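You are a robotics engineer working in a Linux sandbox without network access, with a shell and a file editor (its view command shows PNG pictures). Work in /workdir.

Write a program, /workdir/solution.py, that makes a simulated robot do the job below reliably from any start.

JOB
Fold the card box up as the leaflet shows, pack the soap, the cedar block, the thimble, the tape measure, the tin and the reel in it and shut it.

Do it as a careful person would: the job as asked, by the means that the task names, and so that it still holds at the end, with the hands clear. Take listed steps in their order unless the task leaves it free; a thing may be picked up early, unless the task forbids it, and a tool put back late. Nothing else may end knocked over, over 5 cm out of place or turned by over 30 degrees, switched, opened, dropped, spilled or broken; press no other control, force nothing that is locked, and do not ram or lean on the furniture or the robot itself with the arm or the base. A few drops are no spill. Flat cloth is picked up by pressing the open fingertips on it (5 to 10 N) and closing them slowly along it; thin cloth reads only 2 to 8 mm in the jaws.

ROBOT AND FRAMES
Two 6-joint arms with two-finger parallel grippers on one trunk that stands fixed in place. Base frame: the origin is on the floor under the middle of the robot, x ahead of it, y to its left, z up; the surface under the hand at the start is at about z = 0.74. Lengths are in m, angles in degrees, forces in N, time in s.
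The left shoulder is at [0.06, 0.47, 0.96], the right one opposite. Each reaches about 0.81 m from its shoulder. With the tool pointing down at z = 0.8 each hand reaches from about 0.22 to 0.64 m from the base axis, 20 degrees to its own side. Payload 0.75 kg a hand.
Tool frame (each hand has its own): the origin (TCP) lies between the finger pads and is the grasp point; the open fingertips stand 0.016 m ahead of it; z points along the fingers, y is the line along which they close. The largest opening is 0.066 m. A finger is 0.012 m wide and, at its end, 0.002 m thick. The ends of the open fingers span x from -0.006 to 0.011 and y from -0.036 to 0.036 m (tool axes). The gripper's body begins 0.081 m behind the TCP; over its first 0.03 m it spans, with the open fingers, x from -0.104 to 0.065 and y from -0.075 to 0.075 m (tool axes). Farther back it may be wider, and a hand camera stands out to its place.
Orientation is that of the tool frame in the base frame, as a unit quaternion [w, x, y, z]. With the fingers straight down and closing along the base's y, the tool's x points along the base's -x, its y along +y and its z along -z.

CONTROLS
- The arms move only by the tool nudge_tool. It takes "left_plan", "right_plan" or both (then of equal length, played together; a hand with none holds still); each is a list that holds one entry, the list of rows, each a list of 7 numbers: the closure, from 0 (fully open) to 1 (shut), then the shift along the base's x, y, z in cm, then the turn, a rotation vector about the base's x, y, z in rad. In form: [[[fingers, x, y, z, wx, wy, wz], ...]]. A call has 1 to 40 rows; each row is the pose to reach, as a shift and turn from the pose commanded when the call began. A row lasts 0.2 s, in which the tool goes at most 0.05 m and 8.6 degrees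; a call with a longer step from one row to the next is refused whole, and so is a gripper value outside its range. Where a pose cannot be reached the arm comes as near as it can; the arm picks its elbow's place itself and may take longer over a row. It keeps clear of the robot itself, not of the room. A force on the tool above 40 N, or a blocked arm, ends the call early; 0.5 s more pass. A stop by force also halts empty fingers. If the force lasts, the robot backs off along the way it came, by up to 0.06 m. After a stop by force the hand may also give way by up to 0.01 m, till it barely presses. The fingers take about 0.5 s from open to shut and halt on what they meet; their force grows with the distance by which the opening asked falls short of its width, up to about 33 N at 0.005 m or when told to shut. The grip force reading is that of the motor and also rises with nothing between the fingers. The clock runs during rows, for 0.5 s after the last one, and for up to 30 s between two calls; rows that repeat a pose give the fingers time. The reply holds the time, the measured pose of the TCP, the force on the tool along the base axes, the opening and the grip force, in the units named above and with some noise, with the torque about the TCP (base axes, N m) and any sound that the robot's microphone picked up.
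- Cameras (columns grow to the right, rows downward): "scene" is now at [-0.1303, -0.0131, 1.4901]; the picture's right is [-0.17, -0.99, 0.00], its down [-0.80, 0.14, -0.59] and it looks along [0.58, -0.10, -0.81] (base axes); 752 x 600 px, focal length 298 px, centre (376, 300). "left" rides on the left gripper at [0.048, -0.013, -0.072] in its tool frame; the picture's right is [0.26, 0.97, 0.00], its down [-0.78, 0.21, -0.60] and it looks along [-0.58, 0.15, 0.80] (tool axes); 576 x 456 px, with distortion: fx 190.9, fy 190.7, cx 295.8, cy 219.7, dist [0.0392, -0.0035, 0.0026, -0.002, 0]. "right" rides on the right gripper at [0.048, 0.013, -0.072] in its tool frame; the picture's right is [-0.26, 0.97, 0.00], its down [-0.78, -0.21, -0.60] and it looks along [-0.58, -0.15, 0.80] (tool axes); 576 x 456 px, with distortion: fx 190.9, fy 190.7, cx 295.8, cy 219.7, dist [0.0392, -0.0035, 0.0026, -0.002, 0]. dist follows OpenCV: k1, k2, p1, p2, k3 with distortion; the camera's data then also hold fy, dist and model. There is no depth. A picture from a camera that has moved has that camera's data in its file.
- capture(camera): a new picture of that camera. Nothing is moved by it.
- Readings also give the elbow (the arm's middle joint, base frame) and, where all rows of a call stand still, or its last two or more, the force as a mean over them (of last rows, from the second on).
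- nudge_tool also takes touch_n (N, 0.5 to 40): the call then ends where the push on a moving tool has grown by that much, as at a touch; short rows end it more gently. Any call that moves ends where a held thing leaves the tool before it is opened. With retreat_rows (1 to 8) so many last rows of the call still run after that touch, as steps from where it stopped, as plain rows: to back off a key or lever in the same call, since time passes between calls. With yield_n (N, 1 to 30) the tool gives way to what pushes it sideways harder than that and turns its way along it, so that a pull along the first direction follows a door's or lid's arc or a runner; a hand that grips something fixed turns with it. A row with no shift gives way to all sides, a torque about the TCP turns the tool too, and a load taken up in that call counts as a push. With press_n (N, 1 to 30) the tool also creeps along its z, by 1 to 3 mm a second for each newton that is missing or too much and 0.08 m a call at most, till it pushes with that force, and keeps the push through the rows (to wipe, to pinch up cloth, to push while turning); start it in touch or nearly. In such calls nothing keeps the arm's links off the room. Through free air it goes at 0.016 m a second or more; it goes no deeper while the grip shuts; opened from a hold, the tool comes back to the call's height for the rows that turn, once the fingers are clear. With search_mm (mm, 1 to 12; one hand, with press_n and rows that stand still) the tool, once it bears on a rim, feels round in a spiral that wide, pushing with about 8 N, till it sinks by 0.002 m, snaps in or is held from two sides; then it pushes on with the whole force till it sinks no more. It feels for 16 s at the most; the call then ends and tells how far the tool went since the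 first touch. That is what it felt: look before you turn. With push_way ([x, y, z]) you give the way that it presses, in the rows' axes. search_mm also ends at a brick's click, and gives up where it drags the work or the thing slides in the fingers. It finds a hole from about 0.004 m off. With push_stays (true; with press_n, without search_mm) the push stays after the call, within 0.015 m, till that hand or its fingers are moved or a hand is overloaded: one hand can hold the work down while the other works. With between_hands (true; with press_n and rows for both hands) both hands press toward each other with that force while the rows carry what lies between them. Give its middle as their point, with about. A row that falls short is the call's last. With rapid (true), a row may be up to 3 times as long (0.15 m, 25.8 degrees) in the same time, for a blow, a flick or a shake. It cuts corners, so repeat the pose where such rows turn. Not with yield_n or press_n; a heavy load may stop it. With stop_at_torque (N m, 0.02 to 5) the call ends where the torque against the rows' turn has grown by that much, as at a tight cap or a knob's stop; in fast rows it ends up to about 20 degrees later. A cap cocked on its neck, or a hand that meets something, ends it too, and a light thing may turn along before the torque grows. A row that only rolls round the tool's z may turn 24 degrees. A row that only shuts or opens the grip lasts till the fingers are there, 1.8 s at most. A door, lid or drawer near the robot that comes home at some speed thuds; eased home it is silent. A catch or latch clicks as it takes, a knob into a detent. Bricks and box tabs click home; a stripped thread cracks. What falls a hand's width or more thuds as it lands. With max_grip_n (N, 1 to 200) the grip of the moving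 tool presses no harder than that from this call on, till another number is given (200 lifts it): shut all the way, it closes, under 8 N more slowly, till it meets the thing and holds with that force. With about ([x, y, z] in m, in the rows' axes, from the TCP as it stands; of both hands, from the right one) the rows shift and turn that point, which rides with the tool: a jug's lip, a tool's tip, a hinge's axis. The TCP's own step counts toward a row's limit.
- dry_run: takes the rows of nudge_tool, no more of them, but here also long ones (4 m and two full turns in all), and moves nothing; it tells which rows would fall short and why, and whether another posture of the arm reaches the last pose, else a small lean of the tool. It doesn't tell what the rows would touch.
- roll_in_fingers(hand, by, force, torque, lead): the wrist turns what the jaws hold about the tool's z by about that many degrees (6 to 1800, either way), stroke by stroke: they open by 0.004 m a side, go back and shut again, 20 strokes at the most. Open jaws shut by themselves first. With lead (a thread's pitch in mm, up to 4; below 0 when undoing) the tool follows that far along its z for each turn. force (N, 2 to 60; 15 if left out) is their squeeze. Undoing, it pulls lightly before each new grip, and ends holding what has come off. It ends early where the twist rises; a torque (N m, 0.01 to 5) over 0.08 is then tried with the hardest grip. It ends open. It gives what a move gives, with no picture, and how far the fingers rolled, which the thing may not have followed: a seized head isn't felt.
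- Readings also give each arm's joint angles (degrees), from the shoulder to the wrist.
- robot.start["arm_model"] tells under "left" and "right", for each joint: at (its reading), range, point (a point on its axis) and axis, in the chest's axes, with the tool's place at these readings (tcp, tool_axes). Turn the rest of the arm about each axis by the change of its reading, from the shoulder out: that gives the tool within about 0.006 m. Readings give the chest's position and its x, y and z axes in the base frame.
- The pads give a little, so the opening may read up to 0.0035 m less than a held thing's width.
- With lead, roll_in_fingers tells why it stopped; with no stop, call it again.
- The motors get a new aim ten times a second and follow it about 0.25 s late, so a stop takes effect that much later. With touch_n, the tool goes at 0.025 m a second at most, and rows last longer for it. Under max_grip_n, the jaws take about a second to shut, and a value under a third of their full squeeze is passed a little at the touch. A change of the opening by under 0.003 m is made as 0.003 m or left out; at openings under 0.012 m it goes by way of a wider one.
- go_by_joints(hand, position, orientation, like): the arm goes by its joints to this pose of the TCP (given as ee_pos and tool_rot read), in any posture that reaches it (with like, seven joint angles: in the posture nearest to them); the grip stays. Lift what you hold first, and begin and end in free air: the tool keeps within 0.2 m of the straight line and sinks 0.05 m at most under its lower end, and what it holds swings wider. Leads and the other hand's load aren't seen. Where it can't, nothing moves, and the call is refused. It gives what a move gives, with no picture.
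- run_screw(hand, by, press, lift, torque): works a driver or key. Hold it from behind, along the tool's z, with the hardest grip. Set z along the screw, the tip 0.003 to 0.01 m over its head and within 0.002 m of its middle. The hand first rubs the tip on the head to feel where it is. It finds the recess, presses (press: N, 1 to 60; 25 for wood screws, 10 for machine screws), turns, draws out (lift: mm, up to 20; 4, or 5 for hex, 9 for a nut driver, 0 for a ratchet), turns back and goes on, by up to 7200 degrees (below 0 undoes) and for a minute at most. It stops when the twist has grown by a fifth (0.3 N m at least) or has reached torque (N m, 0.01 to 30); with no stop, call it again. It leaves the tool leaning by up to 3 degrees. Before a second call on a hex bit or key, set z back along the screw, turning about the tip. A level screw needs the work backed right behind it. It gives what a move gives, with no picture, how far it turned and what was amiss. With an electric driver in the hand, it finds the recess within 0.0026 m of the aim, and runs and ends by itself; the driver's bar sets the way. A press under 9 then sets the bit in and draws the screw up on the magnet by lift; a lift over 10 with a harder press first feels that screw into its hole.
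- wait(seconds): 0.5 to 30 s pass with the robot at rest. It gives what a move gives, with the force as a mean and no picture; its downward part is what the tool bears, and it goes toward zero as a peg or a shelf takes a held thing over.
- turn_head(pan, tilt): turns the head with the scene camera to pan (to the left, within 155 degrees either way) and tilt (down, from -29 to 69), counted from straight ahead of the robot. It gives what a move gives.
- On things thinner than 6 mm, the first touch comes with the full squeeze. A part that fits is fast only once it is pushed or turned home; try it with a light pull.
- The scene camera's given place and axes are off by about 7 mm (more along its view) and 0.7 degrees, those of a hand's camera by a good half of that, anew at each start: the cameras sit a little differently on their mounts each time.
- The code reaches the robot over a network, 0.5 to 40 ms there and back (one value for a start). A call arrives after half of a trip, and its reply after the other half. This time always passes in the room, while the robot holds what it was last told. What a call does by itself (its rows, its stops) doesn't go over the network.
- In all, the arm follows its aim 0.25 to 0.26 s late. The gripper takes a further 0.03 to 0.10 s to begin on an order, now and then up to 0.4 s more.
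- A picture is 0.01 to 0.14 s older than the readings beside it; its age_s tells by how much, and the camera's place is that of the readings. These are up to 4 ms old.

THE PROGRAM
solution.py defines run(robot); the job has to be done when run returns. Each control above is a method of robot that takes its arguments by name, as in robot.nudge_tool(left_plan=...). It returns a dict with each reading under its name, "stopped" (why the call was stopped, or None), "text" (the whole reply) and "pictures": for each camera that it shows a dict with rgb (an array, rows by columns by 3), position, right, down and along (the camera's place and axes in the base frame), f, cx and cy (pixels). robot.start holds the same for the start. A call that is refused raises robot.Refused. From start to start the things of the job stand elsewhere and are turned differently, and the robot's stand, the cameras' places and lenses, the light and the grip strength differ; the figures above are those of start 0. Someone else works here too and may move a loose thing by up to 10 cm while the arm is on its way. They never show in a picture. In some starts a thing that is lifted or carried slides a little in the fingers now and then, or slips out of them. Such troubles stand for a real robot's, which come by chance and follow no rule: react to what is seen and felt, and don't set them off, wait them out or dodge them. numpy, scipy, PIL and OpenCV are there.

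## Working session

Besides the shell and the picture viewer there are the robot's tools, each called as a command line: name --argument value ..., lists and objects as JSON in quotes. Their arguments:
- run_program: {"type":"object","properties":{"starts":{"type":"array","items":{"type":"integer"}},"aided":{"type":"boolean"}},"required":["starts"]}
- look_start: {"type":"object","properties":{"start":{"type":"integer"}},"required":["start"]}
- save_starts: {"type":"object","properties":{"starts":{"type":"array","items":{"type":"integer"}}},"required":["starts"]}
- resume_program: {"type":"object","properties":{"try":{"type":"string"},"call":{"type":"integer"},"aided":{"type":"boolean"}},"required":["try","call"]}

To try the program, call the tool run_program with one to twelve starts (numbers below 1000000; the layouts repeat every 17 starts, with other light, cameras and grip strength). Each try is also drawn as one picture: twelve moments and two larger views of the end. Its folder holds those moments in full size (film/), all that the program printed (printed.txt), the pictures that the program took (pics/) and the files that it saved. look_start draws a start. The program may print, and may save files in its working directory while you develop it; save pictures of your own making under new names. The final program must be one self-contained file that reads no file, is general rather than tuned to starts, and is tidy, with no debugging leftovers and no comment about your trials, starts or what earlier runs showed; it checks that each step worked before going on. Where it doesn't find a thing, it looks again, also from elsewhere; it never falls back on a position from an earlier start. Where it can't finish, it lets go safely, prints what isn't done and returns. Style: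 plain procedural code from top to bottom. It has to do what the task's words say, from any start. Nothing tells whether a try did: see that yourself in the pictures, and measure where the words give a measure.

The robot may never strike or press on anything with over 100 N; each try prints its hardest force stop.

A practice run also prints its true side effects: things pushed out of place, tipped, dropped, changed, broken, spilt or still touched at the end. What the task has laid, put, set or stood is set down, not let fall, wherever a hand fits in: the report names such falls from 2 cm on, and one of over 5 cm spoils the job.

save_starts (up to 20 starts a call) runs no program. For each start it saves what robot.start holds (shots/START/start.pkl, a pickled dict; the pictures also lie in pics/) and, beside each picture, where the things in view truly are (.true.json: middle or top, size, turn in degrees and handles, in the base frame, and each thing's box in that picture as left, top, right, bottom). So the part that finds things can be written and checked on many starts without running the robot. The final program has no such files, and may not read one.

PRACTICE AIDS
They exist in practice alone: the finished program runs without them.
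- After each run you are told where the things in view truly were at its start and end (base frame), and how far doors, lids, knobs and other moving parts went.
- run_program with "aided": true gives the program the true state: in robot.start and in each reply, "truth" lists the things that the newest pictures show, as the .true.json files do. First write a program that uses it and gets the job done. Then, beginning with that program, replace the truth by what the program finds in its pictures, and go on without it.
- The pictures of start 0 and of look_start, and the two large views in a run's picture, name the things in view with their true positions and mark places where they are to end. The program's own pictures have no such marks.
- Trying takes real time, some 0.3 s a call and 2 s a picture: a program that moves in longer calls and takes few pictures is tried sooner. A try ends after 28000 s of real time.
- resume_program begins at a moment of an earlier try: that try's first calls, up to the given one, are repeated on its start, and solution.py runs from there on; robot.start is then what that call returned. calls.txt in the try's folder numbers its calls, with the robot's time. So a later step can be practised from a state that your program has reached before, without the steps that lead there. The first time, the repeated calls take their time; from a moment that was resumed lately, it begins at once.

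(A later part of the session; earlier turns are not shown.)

```bash
cd /workdir && cat src/3_table.py src/4_about.py src/5_things.py
```

```text
# ---------------------------------------------------------------- the table and what stands on it

# length, width, height, whether round, and the test for its colours
THINGS = {
    'soap': (.058, .036, .020, False, lambda light, warm, grey, odd: (warm > .9) & (grey < -1.5)),
    'reel': (.030, .030, .024, True,
             lambda light, warm, grey, odd: (np.abs(odd) > 1).any(-1) & (warm < 1.45) & (grey < .3) & ((warm > .5) | (grey < -.7))),
    'tin': (.042, .042, .019, True, lambda light, warm, grey, odd: (warm < -.5) | ((light > .3) & (warm < .6) & (grey > .4))),
    'cedar block': (.056, .030, .018, False, lambda light, warm, grey, odd: (warm > 1.45) & (grey > -.1) & (grey < 1.1)),
    'tape measure': (.046, .046, .017, True, lambda light, warm, grey, odd: (warm > 1.6) & (grey > 1.3)),
    'thimble': (.019, .019, .023, True, lambda light, warm, grey, odd: (odd[..., ::2] > [.7, .5]).all(-1) & (warm < .9))}
SCENE_SLACK = [.015, .01, .02, .012, .012, .012]


def top_view(view, x_range, y_range, height, step):
    """The picture as seen from above at this height: the grid's points and the image on it."""
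    x, y = np.meshgrid(np.arange(*x_range, step), np.arange(*y_range, step), indexing='ij')
    points = np.dstack([x, y, np.full_like(x, TABLE + height)])
    return points, sample(view['image'], project(view, points, *camera(view, S['state'])))


def disc(radius):
    return cv2.getStructuringElement(cv2.MORPH_ELLIPSE, (2 * int(radius) + 1,) * 2)


def largest(mask):
    count, labels, stats, _ = cv2.connectedComponentsWithStats(mask.astype(np.uint8))
    if count < 2:
        raise RuntimeError('nothing of the expected colour is in the picture')
    return labels == 1 + stats[1:, cv2.CC_STAT_AREA].argmax()


def survey(view):
    """Finds the table's edges and the leaflet; returns the points of the table that card covers."""
    points, image = top_view(view, (.18, .85), (-.75, .75), 0, .003)
    table = cv2.morphologyEx(is_table(image).astype(np.uint8), cv2.MORPH_OPEN, disc(2)) > 0
    x, y = points[:, 0, 0], points[0, :, 1]
    S['edge'] = x[table[:, np.abs(y) < .45].mean(1) > .2].min()
    across = y[table[(x > S['edge']) & (x < S['edge'] + .3)].mean(0) > .3]
    S['ends'] = across.min(), across.max()
    white = (image[..., 0] > np.median(image[table, 0]) + .4) & (image[..., 2] > .4) & (np.abs(points[..., 1]) < .4)
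    leaflet = points[largest(cv2.morphologyEx(white.astype(np.uint8), cv2.MORPH_CLOSE, disc(1)))]
    S['leaflet outline'] = cv2.convexHull(leaflet[:, :2].astype(np.float32))[:, 0]
    card = is_card(image) & (points[..., 0] > S['edge'] + .01) & (np.abs(points[..., 1]) < .4)
    return points[largest(cv2.morphologyEx(card.astype(np.uint8), cv2.MORPH_OPEN, disc(2)))][:, :2]


def find_blank(view):
    """Finds the flat blank, and by the side on which its lid lies gives each hand its part."""
    covered = survey(view)
    axis = np.linalg.eigh(np.cov(covered.T))[1][:, 1]
    found = []
    for hand, m in SIDE.items():
        S['front'] = hand
        lid_way = axis * -np.sign(m * axis[1])
        middle = covered.mean(0) - .06 * lid_way
        S['state'] = {**unfitted(), 'pose': np.array([middle[0], m * middle[1], np.degrees(np.arcsin(lid_way[0]))])}
        refine([view], {'pose': [.03, .03, 8], 'scene mount': SCENE_SLACK}, (12, 8, 5, 3))
        found.append((agreement([view], S['state']), hand, S['state']))
    _, S['front'], S['state'] = max(found, key=lambda f: f[0])
    S['lid'] = OTHER[S['front']]
    return matched([view]) > .8


def outside_of(outline, points):
    """How far each point lies outside a convex outline (counter-clockwise)."""
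    sides = unit(np.roll(outline, -1, 0) - outline)
    normals = np.column_stack([sides[:, 1], -sides[:, 0]])
    return (points[..., :2] @ normals.T - (normals * outline).sum(1)).max(-1)


def locate(name, view, near=None):
    """Where the picture shows a thing, near a place or anywhere on the table: (x, y, turn) or None."""
    length, breadth, height, _, colours = THINGS[name]
    level = height / 2
    if name == 'thimble':  # it mirrors the table, so only its dome stands out
        length, breadth, height, level = .014, .014, .005, .020
    step = .002 if view['name'] == 'scene' else .001
    window = ((.18, .85), (-.75, .75)) if near is None else near[:2, None] + [-.15, .15]
    points, image = top_view(view, *window, level, step)
    origin = camera(view, S['state'])[0]
    levels = np.clip(image * [40, 30, 30] + [0, 100, 128], 0, 255).astype(np.uint8)
    usual = (cv2.medianBlur(levels, 2 * int(.026 / step) + 1) - np.array([0, 100, 128])) / [40, 30, 30]
    odd = (image - usual) / [.13, .3, .35]
    mask = colours(image[..., 0] - np.median(image[..., 0][is_table(image)]), image[..., 1], image[..., 2], odd)
    rays = points[::2, ::2] - origin
    box = (cast(placements(S['state']), origin, rays.reshape(-1, 3))[0] >= 0).reshape(rays.shape[:2])
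    box = cv2.dilate(cv2.resize(box.astype(np.uint8), mask.shape[::-1], interpolation=0), disc(.004 / step))
    ground = origin + (points - origin) * (TABLE - origin[2]) / (TABLE + level - origin[2])
    mask &= ((points[..., 0] > S['edge']) & (points[..., 1] > S['ends'][0]) & (points[..., 1] < S['ends'][1])
             & (outside_of(S['leaflet outline'], ground) > .004) & (box == 0))
    for other, spot in S['spots'].items():
        if name == 'thimble' and other != name:
            mask &= np.linalg.norm(points[..., :2] - spot[:2], axis=-1) > .5 * THINGS[other][1] + .008
    core, inner, ring = (disc(r / step) for r in (.55 * breadth, .5 * length + .009, .5 * length + .018))
    ring -= np.pad(inner, (len(ring) - len(inner)) // 2)
    clutter = 1.3 * mask + (.5 if name == 'thimble' else .25) * (2 - is_table(usual) - is_table(image))
    score = (cv2.filter2D(mask.astype(np.float32), -1, core / core.sum())
             - cv2.filter2D(clutter.astype(np.float32), -1, ring / ring.sum()))
    middle = points[np.unravel_index(score.argmax(), score.shape)]
    if score.max() < .2:
        return None
    distance = np.linalg.norm(points - middle, axis=-1)
    labels = cv2.connectedComponents((mask & (distance < .6 * length + .014)).astype(np.uint8))[1]
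    blob = np.isin(labels, labels[mask & (distance < .55 * breadth)])
    moments = cv2.moments(cv2.convexHull(points[blob][:, :2].astype(np.float32)))
    slant = height * (middle - origin)[:2] / (origin[2] - middle[2])
    if not (.12 if name == 'thimble' else .3) < moments['m00'] / (breadth * (length + np.linalg.norm(slant))) < 1.7:
        return None
    spread = np.array([[moments['mu20'], moments['mu11']], [moments['mu11'], moments['mu02']]]) / moments['m00']
    long_way = np.linalg.eigh(spread - np.outer(slant, slant) / 12)[1][:, 1]
    return np.array([moments['m10'] / moments['m00'], moments['m01'] / moments['m00'],
                     np.degrees(np.arctan2(long_way[1], long_way[0]))])


# ---------------------------------------------------------------- getting about

def clear_height():
    """How high over the table the fingertips travel, given how tall the box is."""
    if 'pose' not in S['state']:
        return .17
    return max(.13, np.einsum('pj,pkj->pk', placements(S['state'])[:, 2], CORNERS).max() - TABLE + .035)


def way_up(hand, pose, straight):
    """Two poses over this one: straight up, and at travelling height drawn toward the shoulder."""
    tip, tool = pose[:2]
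    more = max(0, TABLE + clear_height() - tip[2] - straight)
    inward = unit([.06 - tip[0], .47 * SIDE[hand] - tip[1], 0])
    return [(tip + straight * UP, tool), (tip + (straight + more) * UP + .3 * more * inward, tool)]


def posture(hand, poses, twists=(0, np.pi)):
    """Joint angles from which the arm can go through these poses clear of the furniture, or None."""
    margin = np.array([.07, .035, .07, .07, .07, .07])
    for twist in twists:
        path = [np.array([0, 0, 0, twist, 0, 0])]
        for tip, tool, *_ in poses:
            q = inverse(hand, tip, tool, path[-1])
            if q is None:
                break
            q, (x, y, z) = q - S['state'][hand], (tip + BODY @ tool.T).T
            if (np.any(q < LIMITS[:, 0] + margin) or np.any(q > LIMITS[:, 1] - margin) or abs(q[4]) < .22
                    or (len(path) > 1 and (np.abs(q - path[-1]).max() > 2 or q[4] * path[-1][4] < 0))
                    or q[2] < .38 or z.min() < TABLE + .004 or np.any((x < .195) & (z < .85))
                    or outside_of(S['leaflet outline'], np.column_stack([x - .2 * (z - TABLE), y])).min() < .005):
                break
            path.append(q)
        else:
            return path[1]
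    return None


def leave(hand, straight=.04):
    """Lets go of any push and lifts the hand to travelling height."""
    tip = S['aim'][hand][0]
    if tip[2] < TABLE + clear_height() - .005:
        straight = min(straight, TABLE + clear_height() - tip[2])
        low, high = way_up(hand, S['aim'][hand], straight)
        path = [(tip + .005 * UP, None, None, NONE), low, high]
        move({hand: path if posture(hand, [high], S['q'][hand][3:4]) is not None else path[:2]}, step=.03)


def arrive(hand, pose, near, straight):
    """Comes to a halt this far straight over the pose."""
    low, high = way_up(hand, pose, straight)
    leave(hand)
    jump(hand, *high, near)
    move({hand: [(*high, pose[2]), low]}, step=.03)


def reachable(hand, options, poses, straight):
    """The options whose poses the arm can reach from above and leave again, each with the posture for it."""
    for option in options:
        path = poses(option)
        near = posture(hand, way_up(hand, path[0], straight)[::-1] + path + way_up(hand, path[-1], .04)[:1])
        if near is not None:
            yield option, near


def choose(hand, options, poses, straight=.05):
    for choice in reachable(hand, options, poses, straight):
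        return choice
    raise RuntimeError(f'the {hand} hand finds no way to reach its work')


def approach(hand, options, poses, gap=0, straight=.05):
    """Takes the hand to gap over the start of a path, which a look from nearby corrects; returns that path."""
    option, near = choose(hand, options, poses, straight)
    arrive(hand, poses(option)[0], near, straight)
    before = S['state']['pose']
    look([hand])
    if np.linalg.norm((S['state']['pose'] - before)[:2]) > .015:
        raise RuntimeError('the box has moved')
    path = poses(option)
    go(hand, path[0][0] + gap * UP, path[0][1])
    settle(hand)
    return path


def stand_back(hand):
    """Takes the hand out of the scene camera's view of the table."""
    tip = here(hand)[0]
    if tip[2] < 1.03 or abs(tip[1]) < .45:
        leave(hand)
        jump(hand, np.array([.33, .5 * SIDE[hand], 1.06]), frame(-UP, -X))


def overview():
    for hand in SIDE:
        stand_back(hand)
    return take('scene')


def unfitted():
    """The state before any picture: all creases flat, no errors in the joint readings or the cameras' mounts."""
    return {**dict.fromkeys(CREASES, 0.), **{key: np.zeros(6) for key in (*SIDE, 'left mount', 'right mount', 'scene mount')}}


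def calibrate():
    """Finds the blank, and from views of it how the cameras and the joint readings are off."""
    S['state'] = unfitted()
    for hand in SIDE:
        resume(hand)
    for pan, tilt in ((0, 50), (8, 56), (-8, 44)):
        call('turn_head', pan=pan, tilt=tilt)
        views = [overview()]
        if find_blank(views[0]):
            break
    else:
        raise RuntimeError('the blank was not found')
    for hand, s in SIDE.items():
        for tip, fingers, side in (((.36, .16, .90), (.2, -.5, -1), (-1, 0, 0)), ((.40, .07, .87), (0, -.5, -1), (0, 1, 0)),
                                   ((.42, .10, .88), (0, -.8, -1), (1, 1.2, 0)), ((.40, .14, .85), (0, -1.2, -1), (0, 1, 0)),
                                   ((.33, .02, .88), (.6, -.4, -1), (-1, 0, 0))):
            jump(hand, np.multiply(tip, [1, s, 1]), frame(np.multiply(fingers, [1, s, 1]), np.multiply(side, [1, s, 1])))
            views.append(take(hand))
        S['state'][hand + ' mount'] = finger_mount(views[-5:])
        stand_back(hand)
    arm = np.radians([1, .5, .5, 3, 3, 3])
    for reaches in ((35, 25, 15, 10, 6, 4, 3), (50, 35, 20, 12, 6, 4, 3)):
        refine(views, {'pose': [.02, .02, 3], 'left': arm, 'right': arm, 'scene mount': SCENE_SLACK}, reaches)
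        if min(matched([view]) for view in views) > .5:
            survey(views[0])
            return True
    raise RuntimeError('the cameras do not agree on the blank')


# ---------------------------------------------------------------- moving the things

def spot_things(view):
    """Notes where the scene picture shows the things that are not packed yet."""
    for name in THINGS:
        spot = None if name in S['packed'] else locate(name, view)
        if spot is not None:
            S['spots'][name] = spot
        else:
            S['spots'].pop(name, None)


def seek(name):
    """Looks for a thing on the table with the scene camera, or else with the hands' cameras; tells whether it is there."""
    if name in S['spots']:
        return True
    spot_things(overview())
    for hand, s in SIDE.items():
        for x, y in ((.40, .36), (.52, .36), (.48, .12), (.27, .30)):
            if name not in S['spots']:
                leave(hand)
                jump(hand, np.array([x, s * y, TABLE + clear_height() + .03]), frame(np.array([.3, -s * .2, -1]), -X))
                spot = locate(name, take(hand), np.array([x + .07, s * y]))
                if spot is not None:
                    S['spots'][name] = spot
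        stand_back(hand)
    return name in S['spots']


def find(name):
    if not seek(name):
        raise RuntimeError(f'the {name} was not found')


def room(name, point):
    """How far a point of the table is from the other things."""
    return min([np.linalg.norm(spot[:2] - point[:2]) - .55 * THINGS[other][0]
                for other, spot in S['spots'].items() if other != name], default=1)


def grasps(name, spot):
    """Ways to take a thing, the best first: tool axes, the width taken and the jaws' direction in degrees."""
    length, breadth, _, is_round, _ = THINGS[name]
    ways = [(breadth, a) for a in range(0, 180, 15)] if is_round else [(breadth, spot[2] + 90), (length, spot[2])]
    found = []
    for span, angle in ways:
        jaws = np.array([*cs(angle), 0])
        gap = min(room(name, spot + s * jaws * min(OPEN, span + .026) / 2) for s in (1, -1))
        for tilt in (0, 7, -7, 14, -14, 20, -20, 30, -30, 38, -38, 45, -45, 52, -52):
            fingers = np.cross(jaws, UP) * cs(tilt)[1] - UP * cs(tilt)[0]
            cost = abs(tilt) + abs(angle - 90) / 30 + 50 * (span > breadth) + 6000 * max(0, .018 - gap)
            found += [(cost, frame(fingers, s * np.cross(jaws, fingers)), span, angle) for s in (1, -1)]
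    return [way[1:] for way in sorted(found, key=lambda way: way[0])]


def parking_places(name, hand):
    """Other free places beside the working area, the nearest first."""
    ends = S['ends'][0] + .045, S['ends'][1] - .045
    places = [np.array([x, y, TABLE]) for x in np.arange(max(.29, S['edge'] + .05), .63, .015)
              for y in SIDE[hand] * np.array([.40, .425, .45, .48]) if ends[0] < y < ends[1]]
    distances = [np.linalg.norm(place[:2] - S['spots'][name][:2]) for place in places]
    return [places[i] for i in np.argsort(distances) if distances[i] > .03 and room(name, places[i]) > .055]


def route(start, end):
    """Points from over start to over end, as low as the box lets a thing and the hand pass."""
    rim = np.einsum('nij,nj->ni', placements(S['state'])[RIM_PANEL, :3], RIM_POINT)
    points = np.linspace(start, end, 12)
    relief = np.interp(np.abs(rim[:, 1] - points[:, 1:2]), [.06, .08, .13, .2], [0, .07, .07, .3])
    points[:, 2] = np.maximum(TABLE + .03, (rim[:, 2] + .028 - relief).max(1))
    return points


def carrying_path(name, tool, turn, points, place):
    """Poses from over the thing down to it, along the points and down to its place."""
    low = (.004 if name == 'tape measure' else .006) * UP + .005 * abs(tool[2, 0]) * UP + .004 * tool[:, 2] * [1, 1, 0]
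    start, turns = np.array([*points[0, :2], TABLE]) + low, [rot(t * turn * UP) for t in np.linspace(0, 1, len(points))]
    across = [(point + turned @ low, turned @ tool) for point, turned in zip(points, turns)]
    return [(start - .07 * tool[:, 2], tool), (start, tool)] + across + [(place + turns[-1] @ low, across[-1][1])]


def plan_carry(name, hand, places, line, fits=None):
    """A path to one of the places, where the thing lies along line (degrees), with the width taken and
    the arm's posture, or None.  If fits is given, it has to approve of the hand's axes at the place."""
    spot = np.array([*S['spots'][name][:2], TABLE])
    routes = [route(spot, place) for place in places]
    for tool, span, angle in grasps(name, S['spots'][name]):
        lengthwise = span > THINGS[name][1]
        if (fits and lengthwise) or posture(hand, carrying_path(name, tool, 0, spot[None] + .03 * UP, spot)) is None:
            continue
        aligned = wrap(2 * np.radians(line + 90 * (not lengthwise) - angle)) / 2
        for turn in [aligned, aligned - np.pi * np.sign(aligned)] + ([] if fits else [0, .6, -.6, 1.2, -1.2]):
            if fits and not fits(rot(turn * UP) @ tool):
                continue
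            for points, place in zip(routes, places):
                path = carrying_path(name, tool, turn, points, place)
                near = posture(hand, way_up(hand, path[0], .02)[::-1] + path + way_up(hand, path[-1], .06))
                if near is not None:
                    return path, span, near
    return None


def pick(name, hand, planner):
    """Takes a thing where the hand's camera last saw it and brings it over its place; returns the tip's place there."""
    plan = planner()
    for attempt in range(4):
        if plan is None:
            return None
        expected, (path, span, near) = S['spots'].pop(name), plan
        arrive(hand, (*path[0], closure(span + .026)), near, .02)
        spot = locate(name, take(hand), expected)
        if spot is None and S['troubles'] < 2:
            raise RuntimeError(f'the {name} is not where it was seen')
        spot = expected if spot is None else spot
        S['spots'][name], shift = spot, (spot - expected) * [1, 1, 0]
        if attempt and np.linalg.norm(shift) < .005:
            path = [(tip + shift * (i < 3), tool) for i, (tip, tool) in enumerate(path)]
            break
        plan = planner()
        if plan and np.linalg.norm(shift) < .02 and np.abs(plan[2] - near).max() < .5:
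            path, span, _ = plan
            break
    else:
        raise RuntimeError(f'the {name} is not seen twice at one place')
    move({hand: [path[0], (path[1][0] - .02 * path[1][1][:, 2],)]}, step=.015)
    settle(hand)
    go(hand, path[1][0], step=.008)
    go(hand, grip=1., hold=2, max_grip_n=10)
    del S['spots'][name]
    if not .012 < width(hand) < span + .012:
        raise RuntimeError(f'the {name} is not in the fingers')
    S['holding'] = hand
    S['on_the_way'].add(name)
    move({hand: path[2:-1]}, loaded=True)
    return path[-1][0]


def put(name, hand, tip):
    """Sets down what the hand holds."""
    move({hand: [(np.array([*tip[:2], S['aim'][hand][0][2]]),), (tip + .024 * UP,)]}, step=.012, loaded=True)
    settle(hand)
    go(hand, tip, push=-1.5 * UP, step=.004, hold=1)
    status(hand, 'put ' + name)
    if width(hand) < .01:
        raise RuntimeError(f'the {name} has slipped out')
    go(hand, grip=closure(width(hand) + .011), push=NONE, hold=2)
    S['holding'] = None
    S['on_the_way'].remove(name)
    leave(hand, .06)


def nearest_hand(name):
    return 'left' if S['spots'][name][1] > 0 else 'right'


def set_aside(name, line=0):
    find(name)
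    hand = nearest_hand(name)
    tip = pick(name, hand, lambda: plan_carry(name, hand, parking_places(name, hand)[:30:2], line))
    if tip is None:
        raise RuntimeError(f'the {name} is out of reach')
    put(name, hand, tip)
    jaws = S['aim'][hand][1][:, 1]
    S['spots'][name] = np.array([*tip[:2], np.degrees(np.arctan2(jaws[0], -jaws[1]))])


def clear_table():
    """Sets aside what stands where the box is to be folded; tells whether there was nothing left to move."""
    spot_things(overview())
    for name in THINGS:
        find(name)
    in_the_way = [name for name, (x, y, _) in S['spots'].items() if abs(y) < .365 and x < max(.67, S['edge'] + .38)]
    for name in in_the_way:
        set_aside(name)
    return not in_the_way
```

```bash
cd /workdir && cat src/6_holding.py src/7_folding.py
```

```text
# ---------------------------------------------------------------- holding and shifting the box

# for each kind of crease: the hand whose camera measures it, its place along the box's y and its lean
VANTAGES = {'side': ('front', -.13, 0), 'front ear': ('front', -.13, 0), 'back ear': ('lid', .13, 0), 'front': ('front', -.17, 0),
            'back': ('lid', .17, 0), 'wing': ('lid', .17, 0), 'flap': ('front', .05, 1.1), 'lid': ('front', -.14, 1.3)}


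def grip(point, fingers, across, opening, side, push=NONE, finger=1):
    """A pose from box-frame terms: a fingertip at point (or with finger 0 the middle between both),
    the other one further along across, the camera toward side."""
    fingers = unit(fingers)
    jaws = unit(across - fingers * (across @ fingers))
    x = np.cross(jaws, fingers)
    tool = frame(toward(fingers), toward(x * np.sign(x @ side)))
    return at(*(point + finger * jaws * opening / 2)), tool, closure(opening), toward(push)


def inward(hand):
    """The way from a hand's side to the middle of the box."""
    return Y if hand == S['front'] else -Y


def watch(*creases):
    """Measures creases, with a hand's camera as near to the vantage of the first of them as the arm allows."""
    first = creases[0] if creases else 'front'
    role, y, lean = VANTAGES[first.removeprefix('near ').removeprefix('far ')]
    hand, height = S[role], clear_height()
    best = at(CREASES[first][1][0] if first.endswith('side') else 0, y, height + .04 * (height > .13))
    home, tool = np.array([.35, .3 * SIDE[hand], best[2]]), frame(lean * toward(inward(hand)) - UP, toward(-inward(hand)))
    tips = (tip for tip in np.linspace(best, home, 15) if posture(hand, [(tip, tool)], [0]) is not None)
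    let_go(hand)
    jump(hand, next(tips, home), tool)
    go(hand, grip=.9)
    look([hand], creases)


def is_at(goal):
    return np.all(np.abs(S['state']['pose'] - goal) * (2 if S['troubles'] else 1) < [.007, .015, 3])


def pin(hand, x, distance, tilts, opening, press):
    """Presses the fingertips on the flat card, at this x and this far toward the hand's side."""
    def poses(tilt):
        c, s = cs(tilt)
        tool = frame(np.array([0, -SIDE[hand] * s, -c]), SIDE[hand] * Y)
        return [(at(*(x * X + (CARD + .005 * s) * UP - distance * inward(hand))), tool, closure(opening))]

    if S['pins'].get(hand) != distance:
        let_go(hand)
        pose, = approach(hand, tilts, poses, .006, .07)
        go(hand, pose[0], push=-press * UP, step=.003)
        S['pins'][hand], S['press'] = distance, press


def let_go(hand):
    if S['clamp'] and S['clamp'][0] == hand:
        go(hand, push=NONE)
        go(hand, grip=.55, hold=2)
        S['clamp'] = None
    S['pins'].pop(hand, None)
    leave(hand, .07)


def slide(goal):
    """Slides the card under both hands' fingertips to the goal."""
    for _ in range(4):
        if is_at(goal):
            break
        for hand, distance in ((S['front'], .11), (S['lid'], .17)):
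            pin(hand, 0, distance, (25, 15, 35, 45), .007, 7)
        start, paths = S['state']['pose'], {}
        for hand in SIDE:
            point = np.linalg.solve(box_frame(start), [*S['aim'][hand][0], 1])
            tips = [box_frame(start + t * (goal - start))[:3] @ point for t in np.linspace(0, 1, 7)]
            pull = 2 * unit(tips[-1] - tips[0]) - 7 * UP
            paths[hand] = [(tip, None, None, pull) for tip in tips[1:]] + [(None, None, None, -7 * UP)]
        move(paths, step=.01)
        front, lid = (here(hand)[0] - S['aim'][hand][0] for hand in (S['front'], S['lid']))
        lag = .6 * front + .4 * lid
        S['state']['pose'] = goal + np.array([lag[0], SIDE[S['front']] * lag[1], np.degrees((lid - front)[0] / .28)])
        look(SIDE)


def hold_floor(hand, x=0):
    let_go(OTHER[hand])
    pin(hand, x, .055, (40, 30, 50, 20), .04, 18)


def braced(hand, path, **options):
    """Moves a hand while the other one, which holds the box, answers its sideways push."""
    answer = [(None, None, None, -S['press'] * UP - .7 * pose[3] * [1, 1, 0]) for pose in path]
    move({hand: path, OTHER[hand]: answer}, **options)


def wall_pose(angle, push=NONE, lift=0, opening=0):
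    """The pose of the hand that clamps the near wall; lift tips the card up at the other hand's end."""
    hand, tilt = S['clamp']
    way = inward(hand)
    y, reach = (-.03, -.18) if hand == S['front'] else (.015, .3)
    axes, origin = panel('near side', {'near side': angle})
    pivot = np.array([.0965, reach, 0])
    tipped = rot(np.cross(way, UP) * 2 * lift) @ rot(3 * lift * Y)
    point = tipped @ (axes @ [.118, y, CARD / 2] + origin - pivot) + pivot
    fingers = way * cs(tilt)[1] - axes[:, 0] * cs(tilt)[0]
    return grip(point, tipped @ fingers, tipped @ axes[:, 2], opening, -way, push, 0)


def clamp(hand):
    """Takes hold of the near wall."""
    def poses(tilt):
        S['clamp'] = hand, tilt
        return [wall_pose(max(78, S['state']['near side']), opening=.036), wall_pose(76, lift=.028), wall_pose(92)]

    if not S['clamp'] or S['clamp'][0] != hand:
        for either in SIDE:
            let_go(either)
        stand_back(OTHER[hand])
        approach(hand, (35, 30, 40, 25, 45, 20), poses, 0, .07)
        go(hand, grip=1., hold=4, max_grip_n=25)
        if not .001 < width(hand) < .006:
            raise RuntimeError('the near wall is not in the fingers')
        S['state']['near side'] = max(78, S['state']['near side'])


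def press_wall(angle, press):
    S['press'], S['state']['near side'] = press, angle
    move({S['clamp'][0]: [wall_pose(angle, -press * UP)]}, step=.004, turn=3)


def tow(x, y, turn):
    """Takes the box by its near wall to this pose, or as near as the table's edge lets it, and presses it down."""
    hand, goal = S['front'], np.array([max(x, S['edge'] + .11), y, turn])
    clamp(hand)
    for _ in range(3):
        start, path = S['state']['pose'], []
        for t in np.linspace(0, 1, 7):
            S['state']['pose'] = start + t * (goal - start)
            path.append(wall_pose(90, .5 * UP))
        S['state']['pose'] = start
        move({hand: path}, step=.012)
        settle(hand)
        S['state']['pose'] = goal
        look([hand])
        if is_at(goal):
            break
    press_wall(90, 12)


def present(options, poses, straight):
    """Tows the box to where the lid hand can follow a path, and takes that hand to the path's start."""
    def workable(pose):
        actual, S['state']['pose'] = S['state']['pose'], pose
        able = (posture(S['front'], [wall_pose(90)], S['q'][S['front']][3:4]) is not None
                and any(reachable(S['lid'], options, poses, straight)))
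        S['state']['pose'] = actual
        return able

    clamp(S['front'])
    goals = (np.array([max(x, S['edge'] + .11), y, turn]) for x in (.42, .39, .45) for y in (.015, -.03, .06, -.07)
             for turn in (-20, -26, -13, -6, 2, -32, 9, -39))
    goals = (goal for goal in goals if workable(goal + [.003, 0, 1.5]) and workable(goal - [.003, 0, 1.5]))
    while not workable(S['state']['pose']):
        goal = next(goals, None)
        if goal is None:
            raise RuntimeError('the lid is out of reach wherever the box stands')
        tow(*goal)
    press_wall(90, 12)
    return approach(S['lid'], options, poses, 0, straight)


# ---------------------------------------------------------------- folding: sides, ears and front

def pinching(hand, end, tilt, roll, opening, inset, height, press):
    """A pose astride a side: the inner fingertip on the floor, inset from the flat side's edge, the outer one at that edge."""
    (c, s), (upright, lean), out, way = cs(roll), cs(tilt), ENDS[end] * X, inward(hand)
    point = out * (.145 - inset) - .066 * way + (height + .005 * lean) * UP
    return grip(point, (out * s - UP * c) * upright + way * lean, out * c + UP * s, opening, way, -press * UP)


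def inset_of(hand, end):
    """How far a hand's inner fingertip is from the edge of the flat side."""
    return (at(*(.145 * ENDS[end] * X)) - here(hand)[0]) @ toward(ENDS[end] * X) + width(hand) / 2


def straddle(hand, end, tilts, roll):
    """Sets a hand astride a side, so that it can go on to this roll, and presses the floor down; returns its tilt."""
    def poses(tilt):
        return [pinching(hand, end, tilt, *terms)
                for terms in ((-5, OPEN, .06, .006, 3), (-5, OPEN, .065, .006, 2), (roll, .056, .06, .003, 0))]

    tilt = choose(hand, tilts, poses)[0]
    move({hand: approach(hand, [tilt], poses, .008)[:2]}, step=.002)
    move({hand: [pinching(hand, end, tilt, -2, OPEN, inset_of(hand, end), .003, 4)]}, step=.002, turn=2)
    bear_down(hand, 19)
    return tilt


def crack(end):
    """Starts a side's fold.  The front hand pinches its bare edge against a finger on the floor and lifts it a little,
    so that the lid hand gets a deeper hold of the same kind, with which it bends the side up."""
    first, second = S['front'], S['lid']

    def pinch(hand, rolls):
        go(hand, grip=1., max_grip_n=11)
        status(hand, 'closed')
        poses = (pinching(hand, end, tilts[hand], roll, width(hand) - .006 * (roll / 26)**2, inset_of(hand, end), .003, 19)
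                 for roll in rolls)
        return [(tip, tool, 1., push) for tip, tool, _, push in poses]

    for hand in SIDE:
        let_go(hand)
    stand_back(second)
    tilts = {first: straddle(first, end, (6, 9, 12, 15, 3), 10), second: straddle(second, end, (15, 18, 12, 21, 25), 26)}
    move({first: pinch(first, (0, 2, 4, 6, 7.5, 7.5)), second: [()] * 5 + [(None, None, 1.)]}, max_grip_n=11)
    status(first, 'pinched')
    path = pinch(second, range(2, 27, 3))
    go(first, grip=.05, push=-4 * UP)
    move({second: path})
    call('wait', seconds=3)
    status(second, 'raised')
    S['state'][end + ' side'] = 18 * (width(second) > .035)
    go(second, grip=.05, push=NONE)
    for hand in (second, first):
        leave(hand, .07)


def sweep(end):
    """Gets a fingertip under a side and folds it well past upright."""
    hand, out, name, peak = S['front'], ENDS[end] * X, end + ' side', 134
    start = max(0, S['state'][name] - 18)

    def under(tilt, angle, radius, push):
        (c, s), (upright, lean) = cs(np.interp(angle, [40, 90], [-18, 0])), cs(tilt)
        point = out * (.0965 + radius * cs(angle)[0]) - .04 * Y + UP * (radius * cs(angle)[1] + .005 * lean + .0005)
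        return grip(point, (out * s - UP * c) * upright + Y * lean, -out * c - UP * s, .03, -Y, push)

    def pushing(tilt, angle):
        (c, s), shove = cs(angle), np.interp(angle, [0, 25, 60], [4, 4, 0])
        push = np.interp(angle, [0, 15, 45], [.8, 2.5, 4.1]) * (UP * c - out * s) - shove * out
        return under(tilt, angle, np.interp(angle, [15, 50], [.0445, .0415]), push)

    def poses(tilt):
        return [under(tilt, start, .0545, NONE)] + [pushing(tilt, angle) for angle in np.linspace(start, peak, 30)]

    tilt = choose(hand, range(0, 50, 5), poses)[0]
    path = approach(hand, [tilt], poses, .006)
    braced(hand, path[:2], step=.003)
    braced(hand, path[2:])
    S['state'][name] = peak - 8
    look(SIDE)
    tip, tool, opening, push = pushing(tilt, peak)
    braced(hand, [(tip, tool, opening, push)])
    finger = here(hand)[0] - at(*(.0815 * out))
    lag = peak - np.degrees(np.arctan2(finger[2] - .005 * cs(tilt)[1], finger @ toward(out)))
    status(hand, 'lag %.0f' % lag)
    braced(hand, [(tip, tool, opening, push * np.clip(1 + lag / 16, 1, 2))])
    call('wait', seconds=14)
    status(hand, 'peak')
    braced(hand, [under(tilt, peak - 20, .0415, -out), under(tilt, peak / 2, .0445, NONE)])
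    S['state'][name] = 78


def fold_side(end):
    name = end + ' side'
    slide([max(.452, S['edge'] + .16) if end == 'near' else max(.352, S['edge'] + .04), .035, 0])
    if S['state'][name] < 9:
        crack(end)
    if S['state'][name] >= 9:
        hold_floor(S['lid'], .01 * ENDS[end])
        sweep(end)
        watch(name)


def fold_ear(name):
    """Pushes an ear round, low on its face, while the other hand holds the floor."""
    side, (x, y), (_, v) = CREASES[name]
    hand, s, peak = S['front' if v < 0 else 'lid'], np.sign(x), 140

    def poses(tilt):
        def pose(angle, push):
            axes, origin = panel(name, {name: angle, side: np.interp(angle, [70, peak], [S['state'][side], 92])})
            fingers = -Y * v * cs(tilt)[1] - UP * cs(tilt)[0] - .14 * s * X
            return grip(axes @ [s * .113, y + v * .04, -.002] + origin, fingers, -s * X, .04, Y * v, axes[:, 2] * push)

        start = S['state'][name]
        return ([pose(start - 25, 0)] + [pose(a, 1.5) for a in np.linspace(start, peak, 20)]
                + [pose(a, 0) for a in np.linspace(peak - 15, peak - 70, 4)])

    slide([.413, .02, 0])
    hold_floor(OTHER[hand])
    path = approach(hand, (30, 35, 40, 25, 45, 50, 55, 20, 15), poses, .006, .06)
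    move({hand: path[:-4]})
    call('wait', seconds=12)
    move({hand: path[-4:]})
    S['state'][name] = 86
    watch(name, side)


def slanted(y, z, slope, opening, push=NONE):
    """A pose of the front hand with its lower finger at this place of the box's middle plane."""
    c, s = cs(slope)
    return grip(np.array([0, y, z]), Y * c - UP * s, Y * s + UP * c, opening, X, push)


def fold_front():
    """The lid hand tips the card up, so that the front hand can take the front wall by its faces and raise it."""
    hand, holder = S['front'], S['lid']

    def raised(angle):
        slope, (c, s) = np.interp(angle, [0, 40, 92], [45, 55, 92]), cs(angle)
        return slanted(-.0815 - .048 * c - .01 * cs(slope)[0], .0015 + .048 * s + .01 * cs(slope)[1], slope, 0, 5 * (s * Y + c * UP))

    if not S['clamp']:
        slide([max(.415, S['edge'] + .11), .02, 0])
    clamp(holder)
    rest = S['state']['near side']
    approach(hand, [45], lambda slope: [slanted(-.23, .003, slope, .06), raised(40), raised(92)], .002)
    move({holder: [wall_pose(rest, UP, .025)]}, step=.004)
    move({hand: [slanted(-.165, .003, 45, .06)]}, step=.008)
    move({holder: [wall_pose(rest, -4 * UP)]}, step=.004)
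    press_wall(92, 10)
    braced(hand, [slanted(-.16, .002, 45, .03, 2 * Y - UP), slanted(-.138, .003, 45, .02, 3 * Y - UP)], step=.004)
    braced(hand, [slanted(-.14, .007, 45, 0, Y)], hold=4, max_grip_n=20)
    status(hand, 'front gripped')
    if width(hand) < .001:
        raise RuntimeError('the front wall is not in the fingers')
    braced(hand, [raised(angle) for angle in range(4, 93, 4)])
    call('wait', seconds=10)
    braced(hand, [raised(80), raised(70)])
    go(hand, grip=.5, push=NONE, hold=3)
    leave(hand, .07)
    S['state'].update(front=51, inner=5)
    watch('front', 'inner')


def roll_wall():
    """Folds the inner wall over the ears with the upper finger while the lower one backs the front wall.
    A first push close to the top strip bends that strip; only then will the tabs reach down into their slots."""
    hand = S['front']

    def poses(lean):
        def pose(turn, radius, push):
            top = min(.85 * turn, 90)
            axes, origin = panel('inner', {'front': 90, 'top': top, 'inner': turn - top})
            point = axes @ [0, -.1365 - radius, 0] + origin
            c, s = cs(np.interp(turn, [50, 90, 155], [lean, 60, 90]))
            push = 4 * Y + (push * axes[2, 2] - max(0, axes[2, 1])) * UP
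            return grip(point, Y * c - UP * s, -Y * s - UP * c, (point[1] + .083) / s, X, push)

        return ([slanted(-.21, .022, lean, .05), slanted(-.16, .024, lean, .05), slanted(-.125, .034, lean, .06, 2 * Y),
                 slanted(-.083, .036, lean, .048, 4 * Y)] + [pose(a, .018, np.interp(a, [60, 80], [3, 11])) for a in np.linspace(60, 114, 12)]
                + [pose(85, .024, 2), pose(80, .038, 1)] + [pose(a, .038, 6) for a in np.linspace(85, 158, 16)])

    clamp(S['lid'])
    press_wall(92, 10)
    path = approach(hand, (42, 48), poses, 0, .04)
    S['state'].update(front=52, top=45, inner=45)
    braced(hand, path[:4], step=.006, max_grip_n=25)
    status(hand, 'roll up')
    braced(hand, path[4:-18], step=.004)
    status(hand, 'roll prebent')
    call('wait', seconds=5)
    braced(hand, path[-18:-16], step=.006)
    status(hand, 'roll back')
    braced(hand, path[-16:], step=.006)
    status(hand, 'roll end')
    latched = {**dict.fromkeys(('front', 'near side', 'far side', 'near front ear', 'far front ear'), 89.5), 'top': 80, 'inner': 99}
    if seat_tabs():
        S['state'].update(latched)
    go(hand, grip=.3, push=NONE, hold=3)
    leave(hand, .07)
    watch('front', 'inner')
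    if S['state']['front'] > 80:
        S['state'].update(latched)


def seat_tabs():
    """The jaws sit astride front and inner wall.  Tilted back they lift the tabs over the floor,
    tilted forward and loosened they draw them down into their slots."""
    hand, S['clicks'] = S['front'], 0

    def tilt(angle, press):
        c, s = cs(angle)
        if not S['clicks']:
            go(hand, here(hand)[0], frame(toward(-UP * c - Y * s), toward(X)), 1., -press * UP, turn=3, hold=3, max_grip_n=200)
            status(hand, 'tilt %d' % angle)

    for angle, press in ((7, 15), (10, 20), (10, 20), (13, 25), (13, 25)):
        tilt(0, 3)
        if not .006 < width(hand) < .034:
            break
        if width(hand) > .0105:
            tilt(-13, -1)
        tilt(angle, press)
        for squeeze in (18, 12, 8):
            if not S['clicks'] and width(hand) < .0125:
                go(hand, hold=2, max_grip_n=squeeze)
                status(hand, 'squeeze %d' % squeeze)
        if S['clicks']:
            return True
        go(hand, grip=closure(width(hand) + .006), push=NONE)
        move({hand: [slanted(-.083, .02, 90, width(hand) + .006, 2 * Y - 6 * UP)]}, step=.003, turn=3, hold=2)
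        status(hand, 'roll anew')
    return False
```

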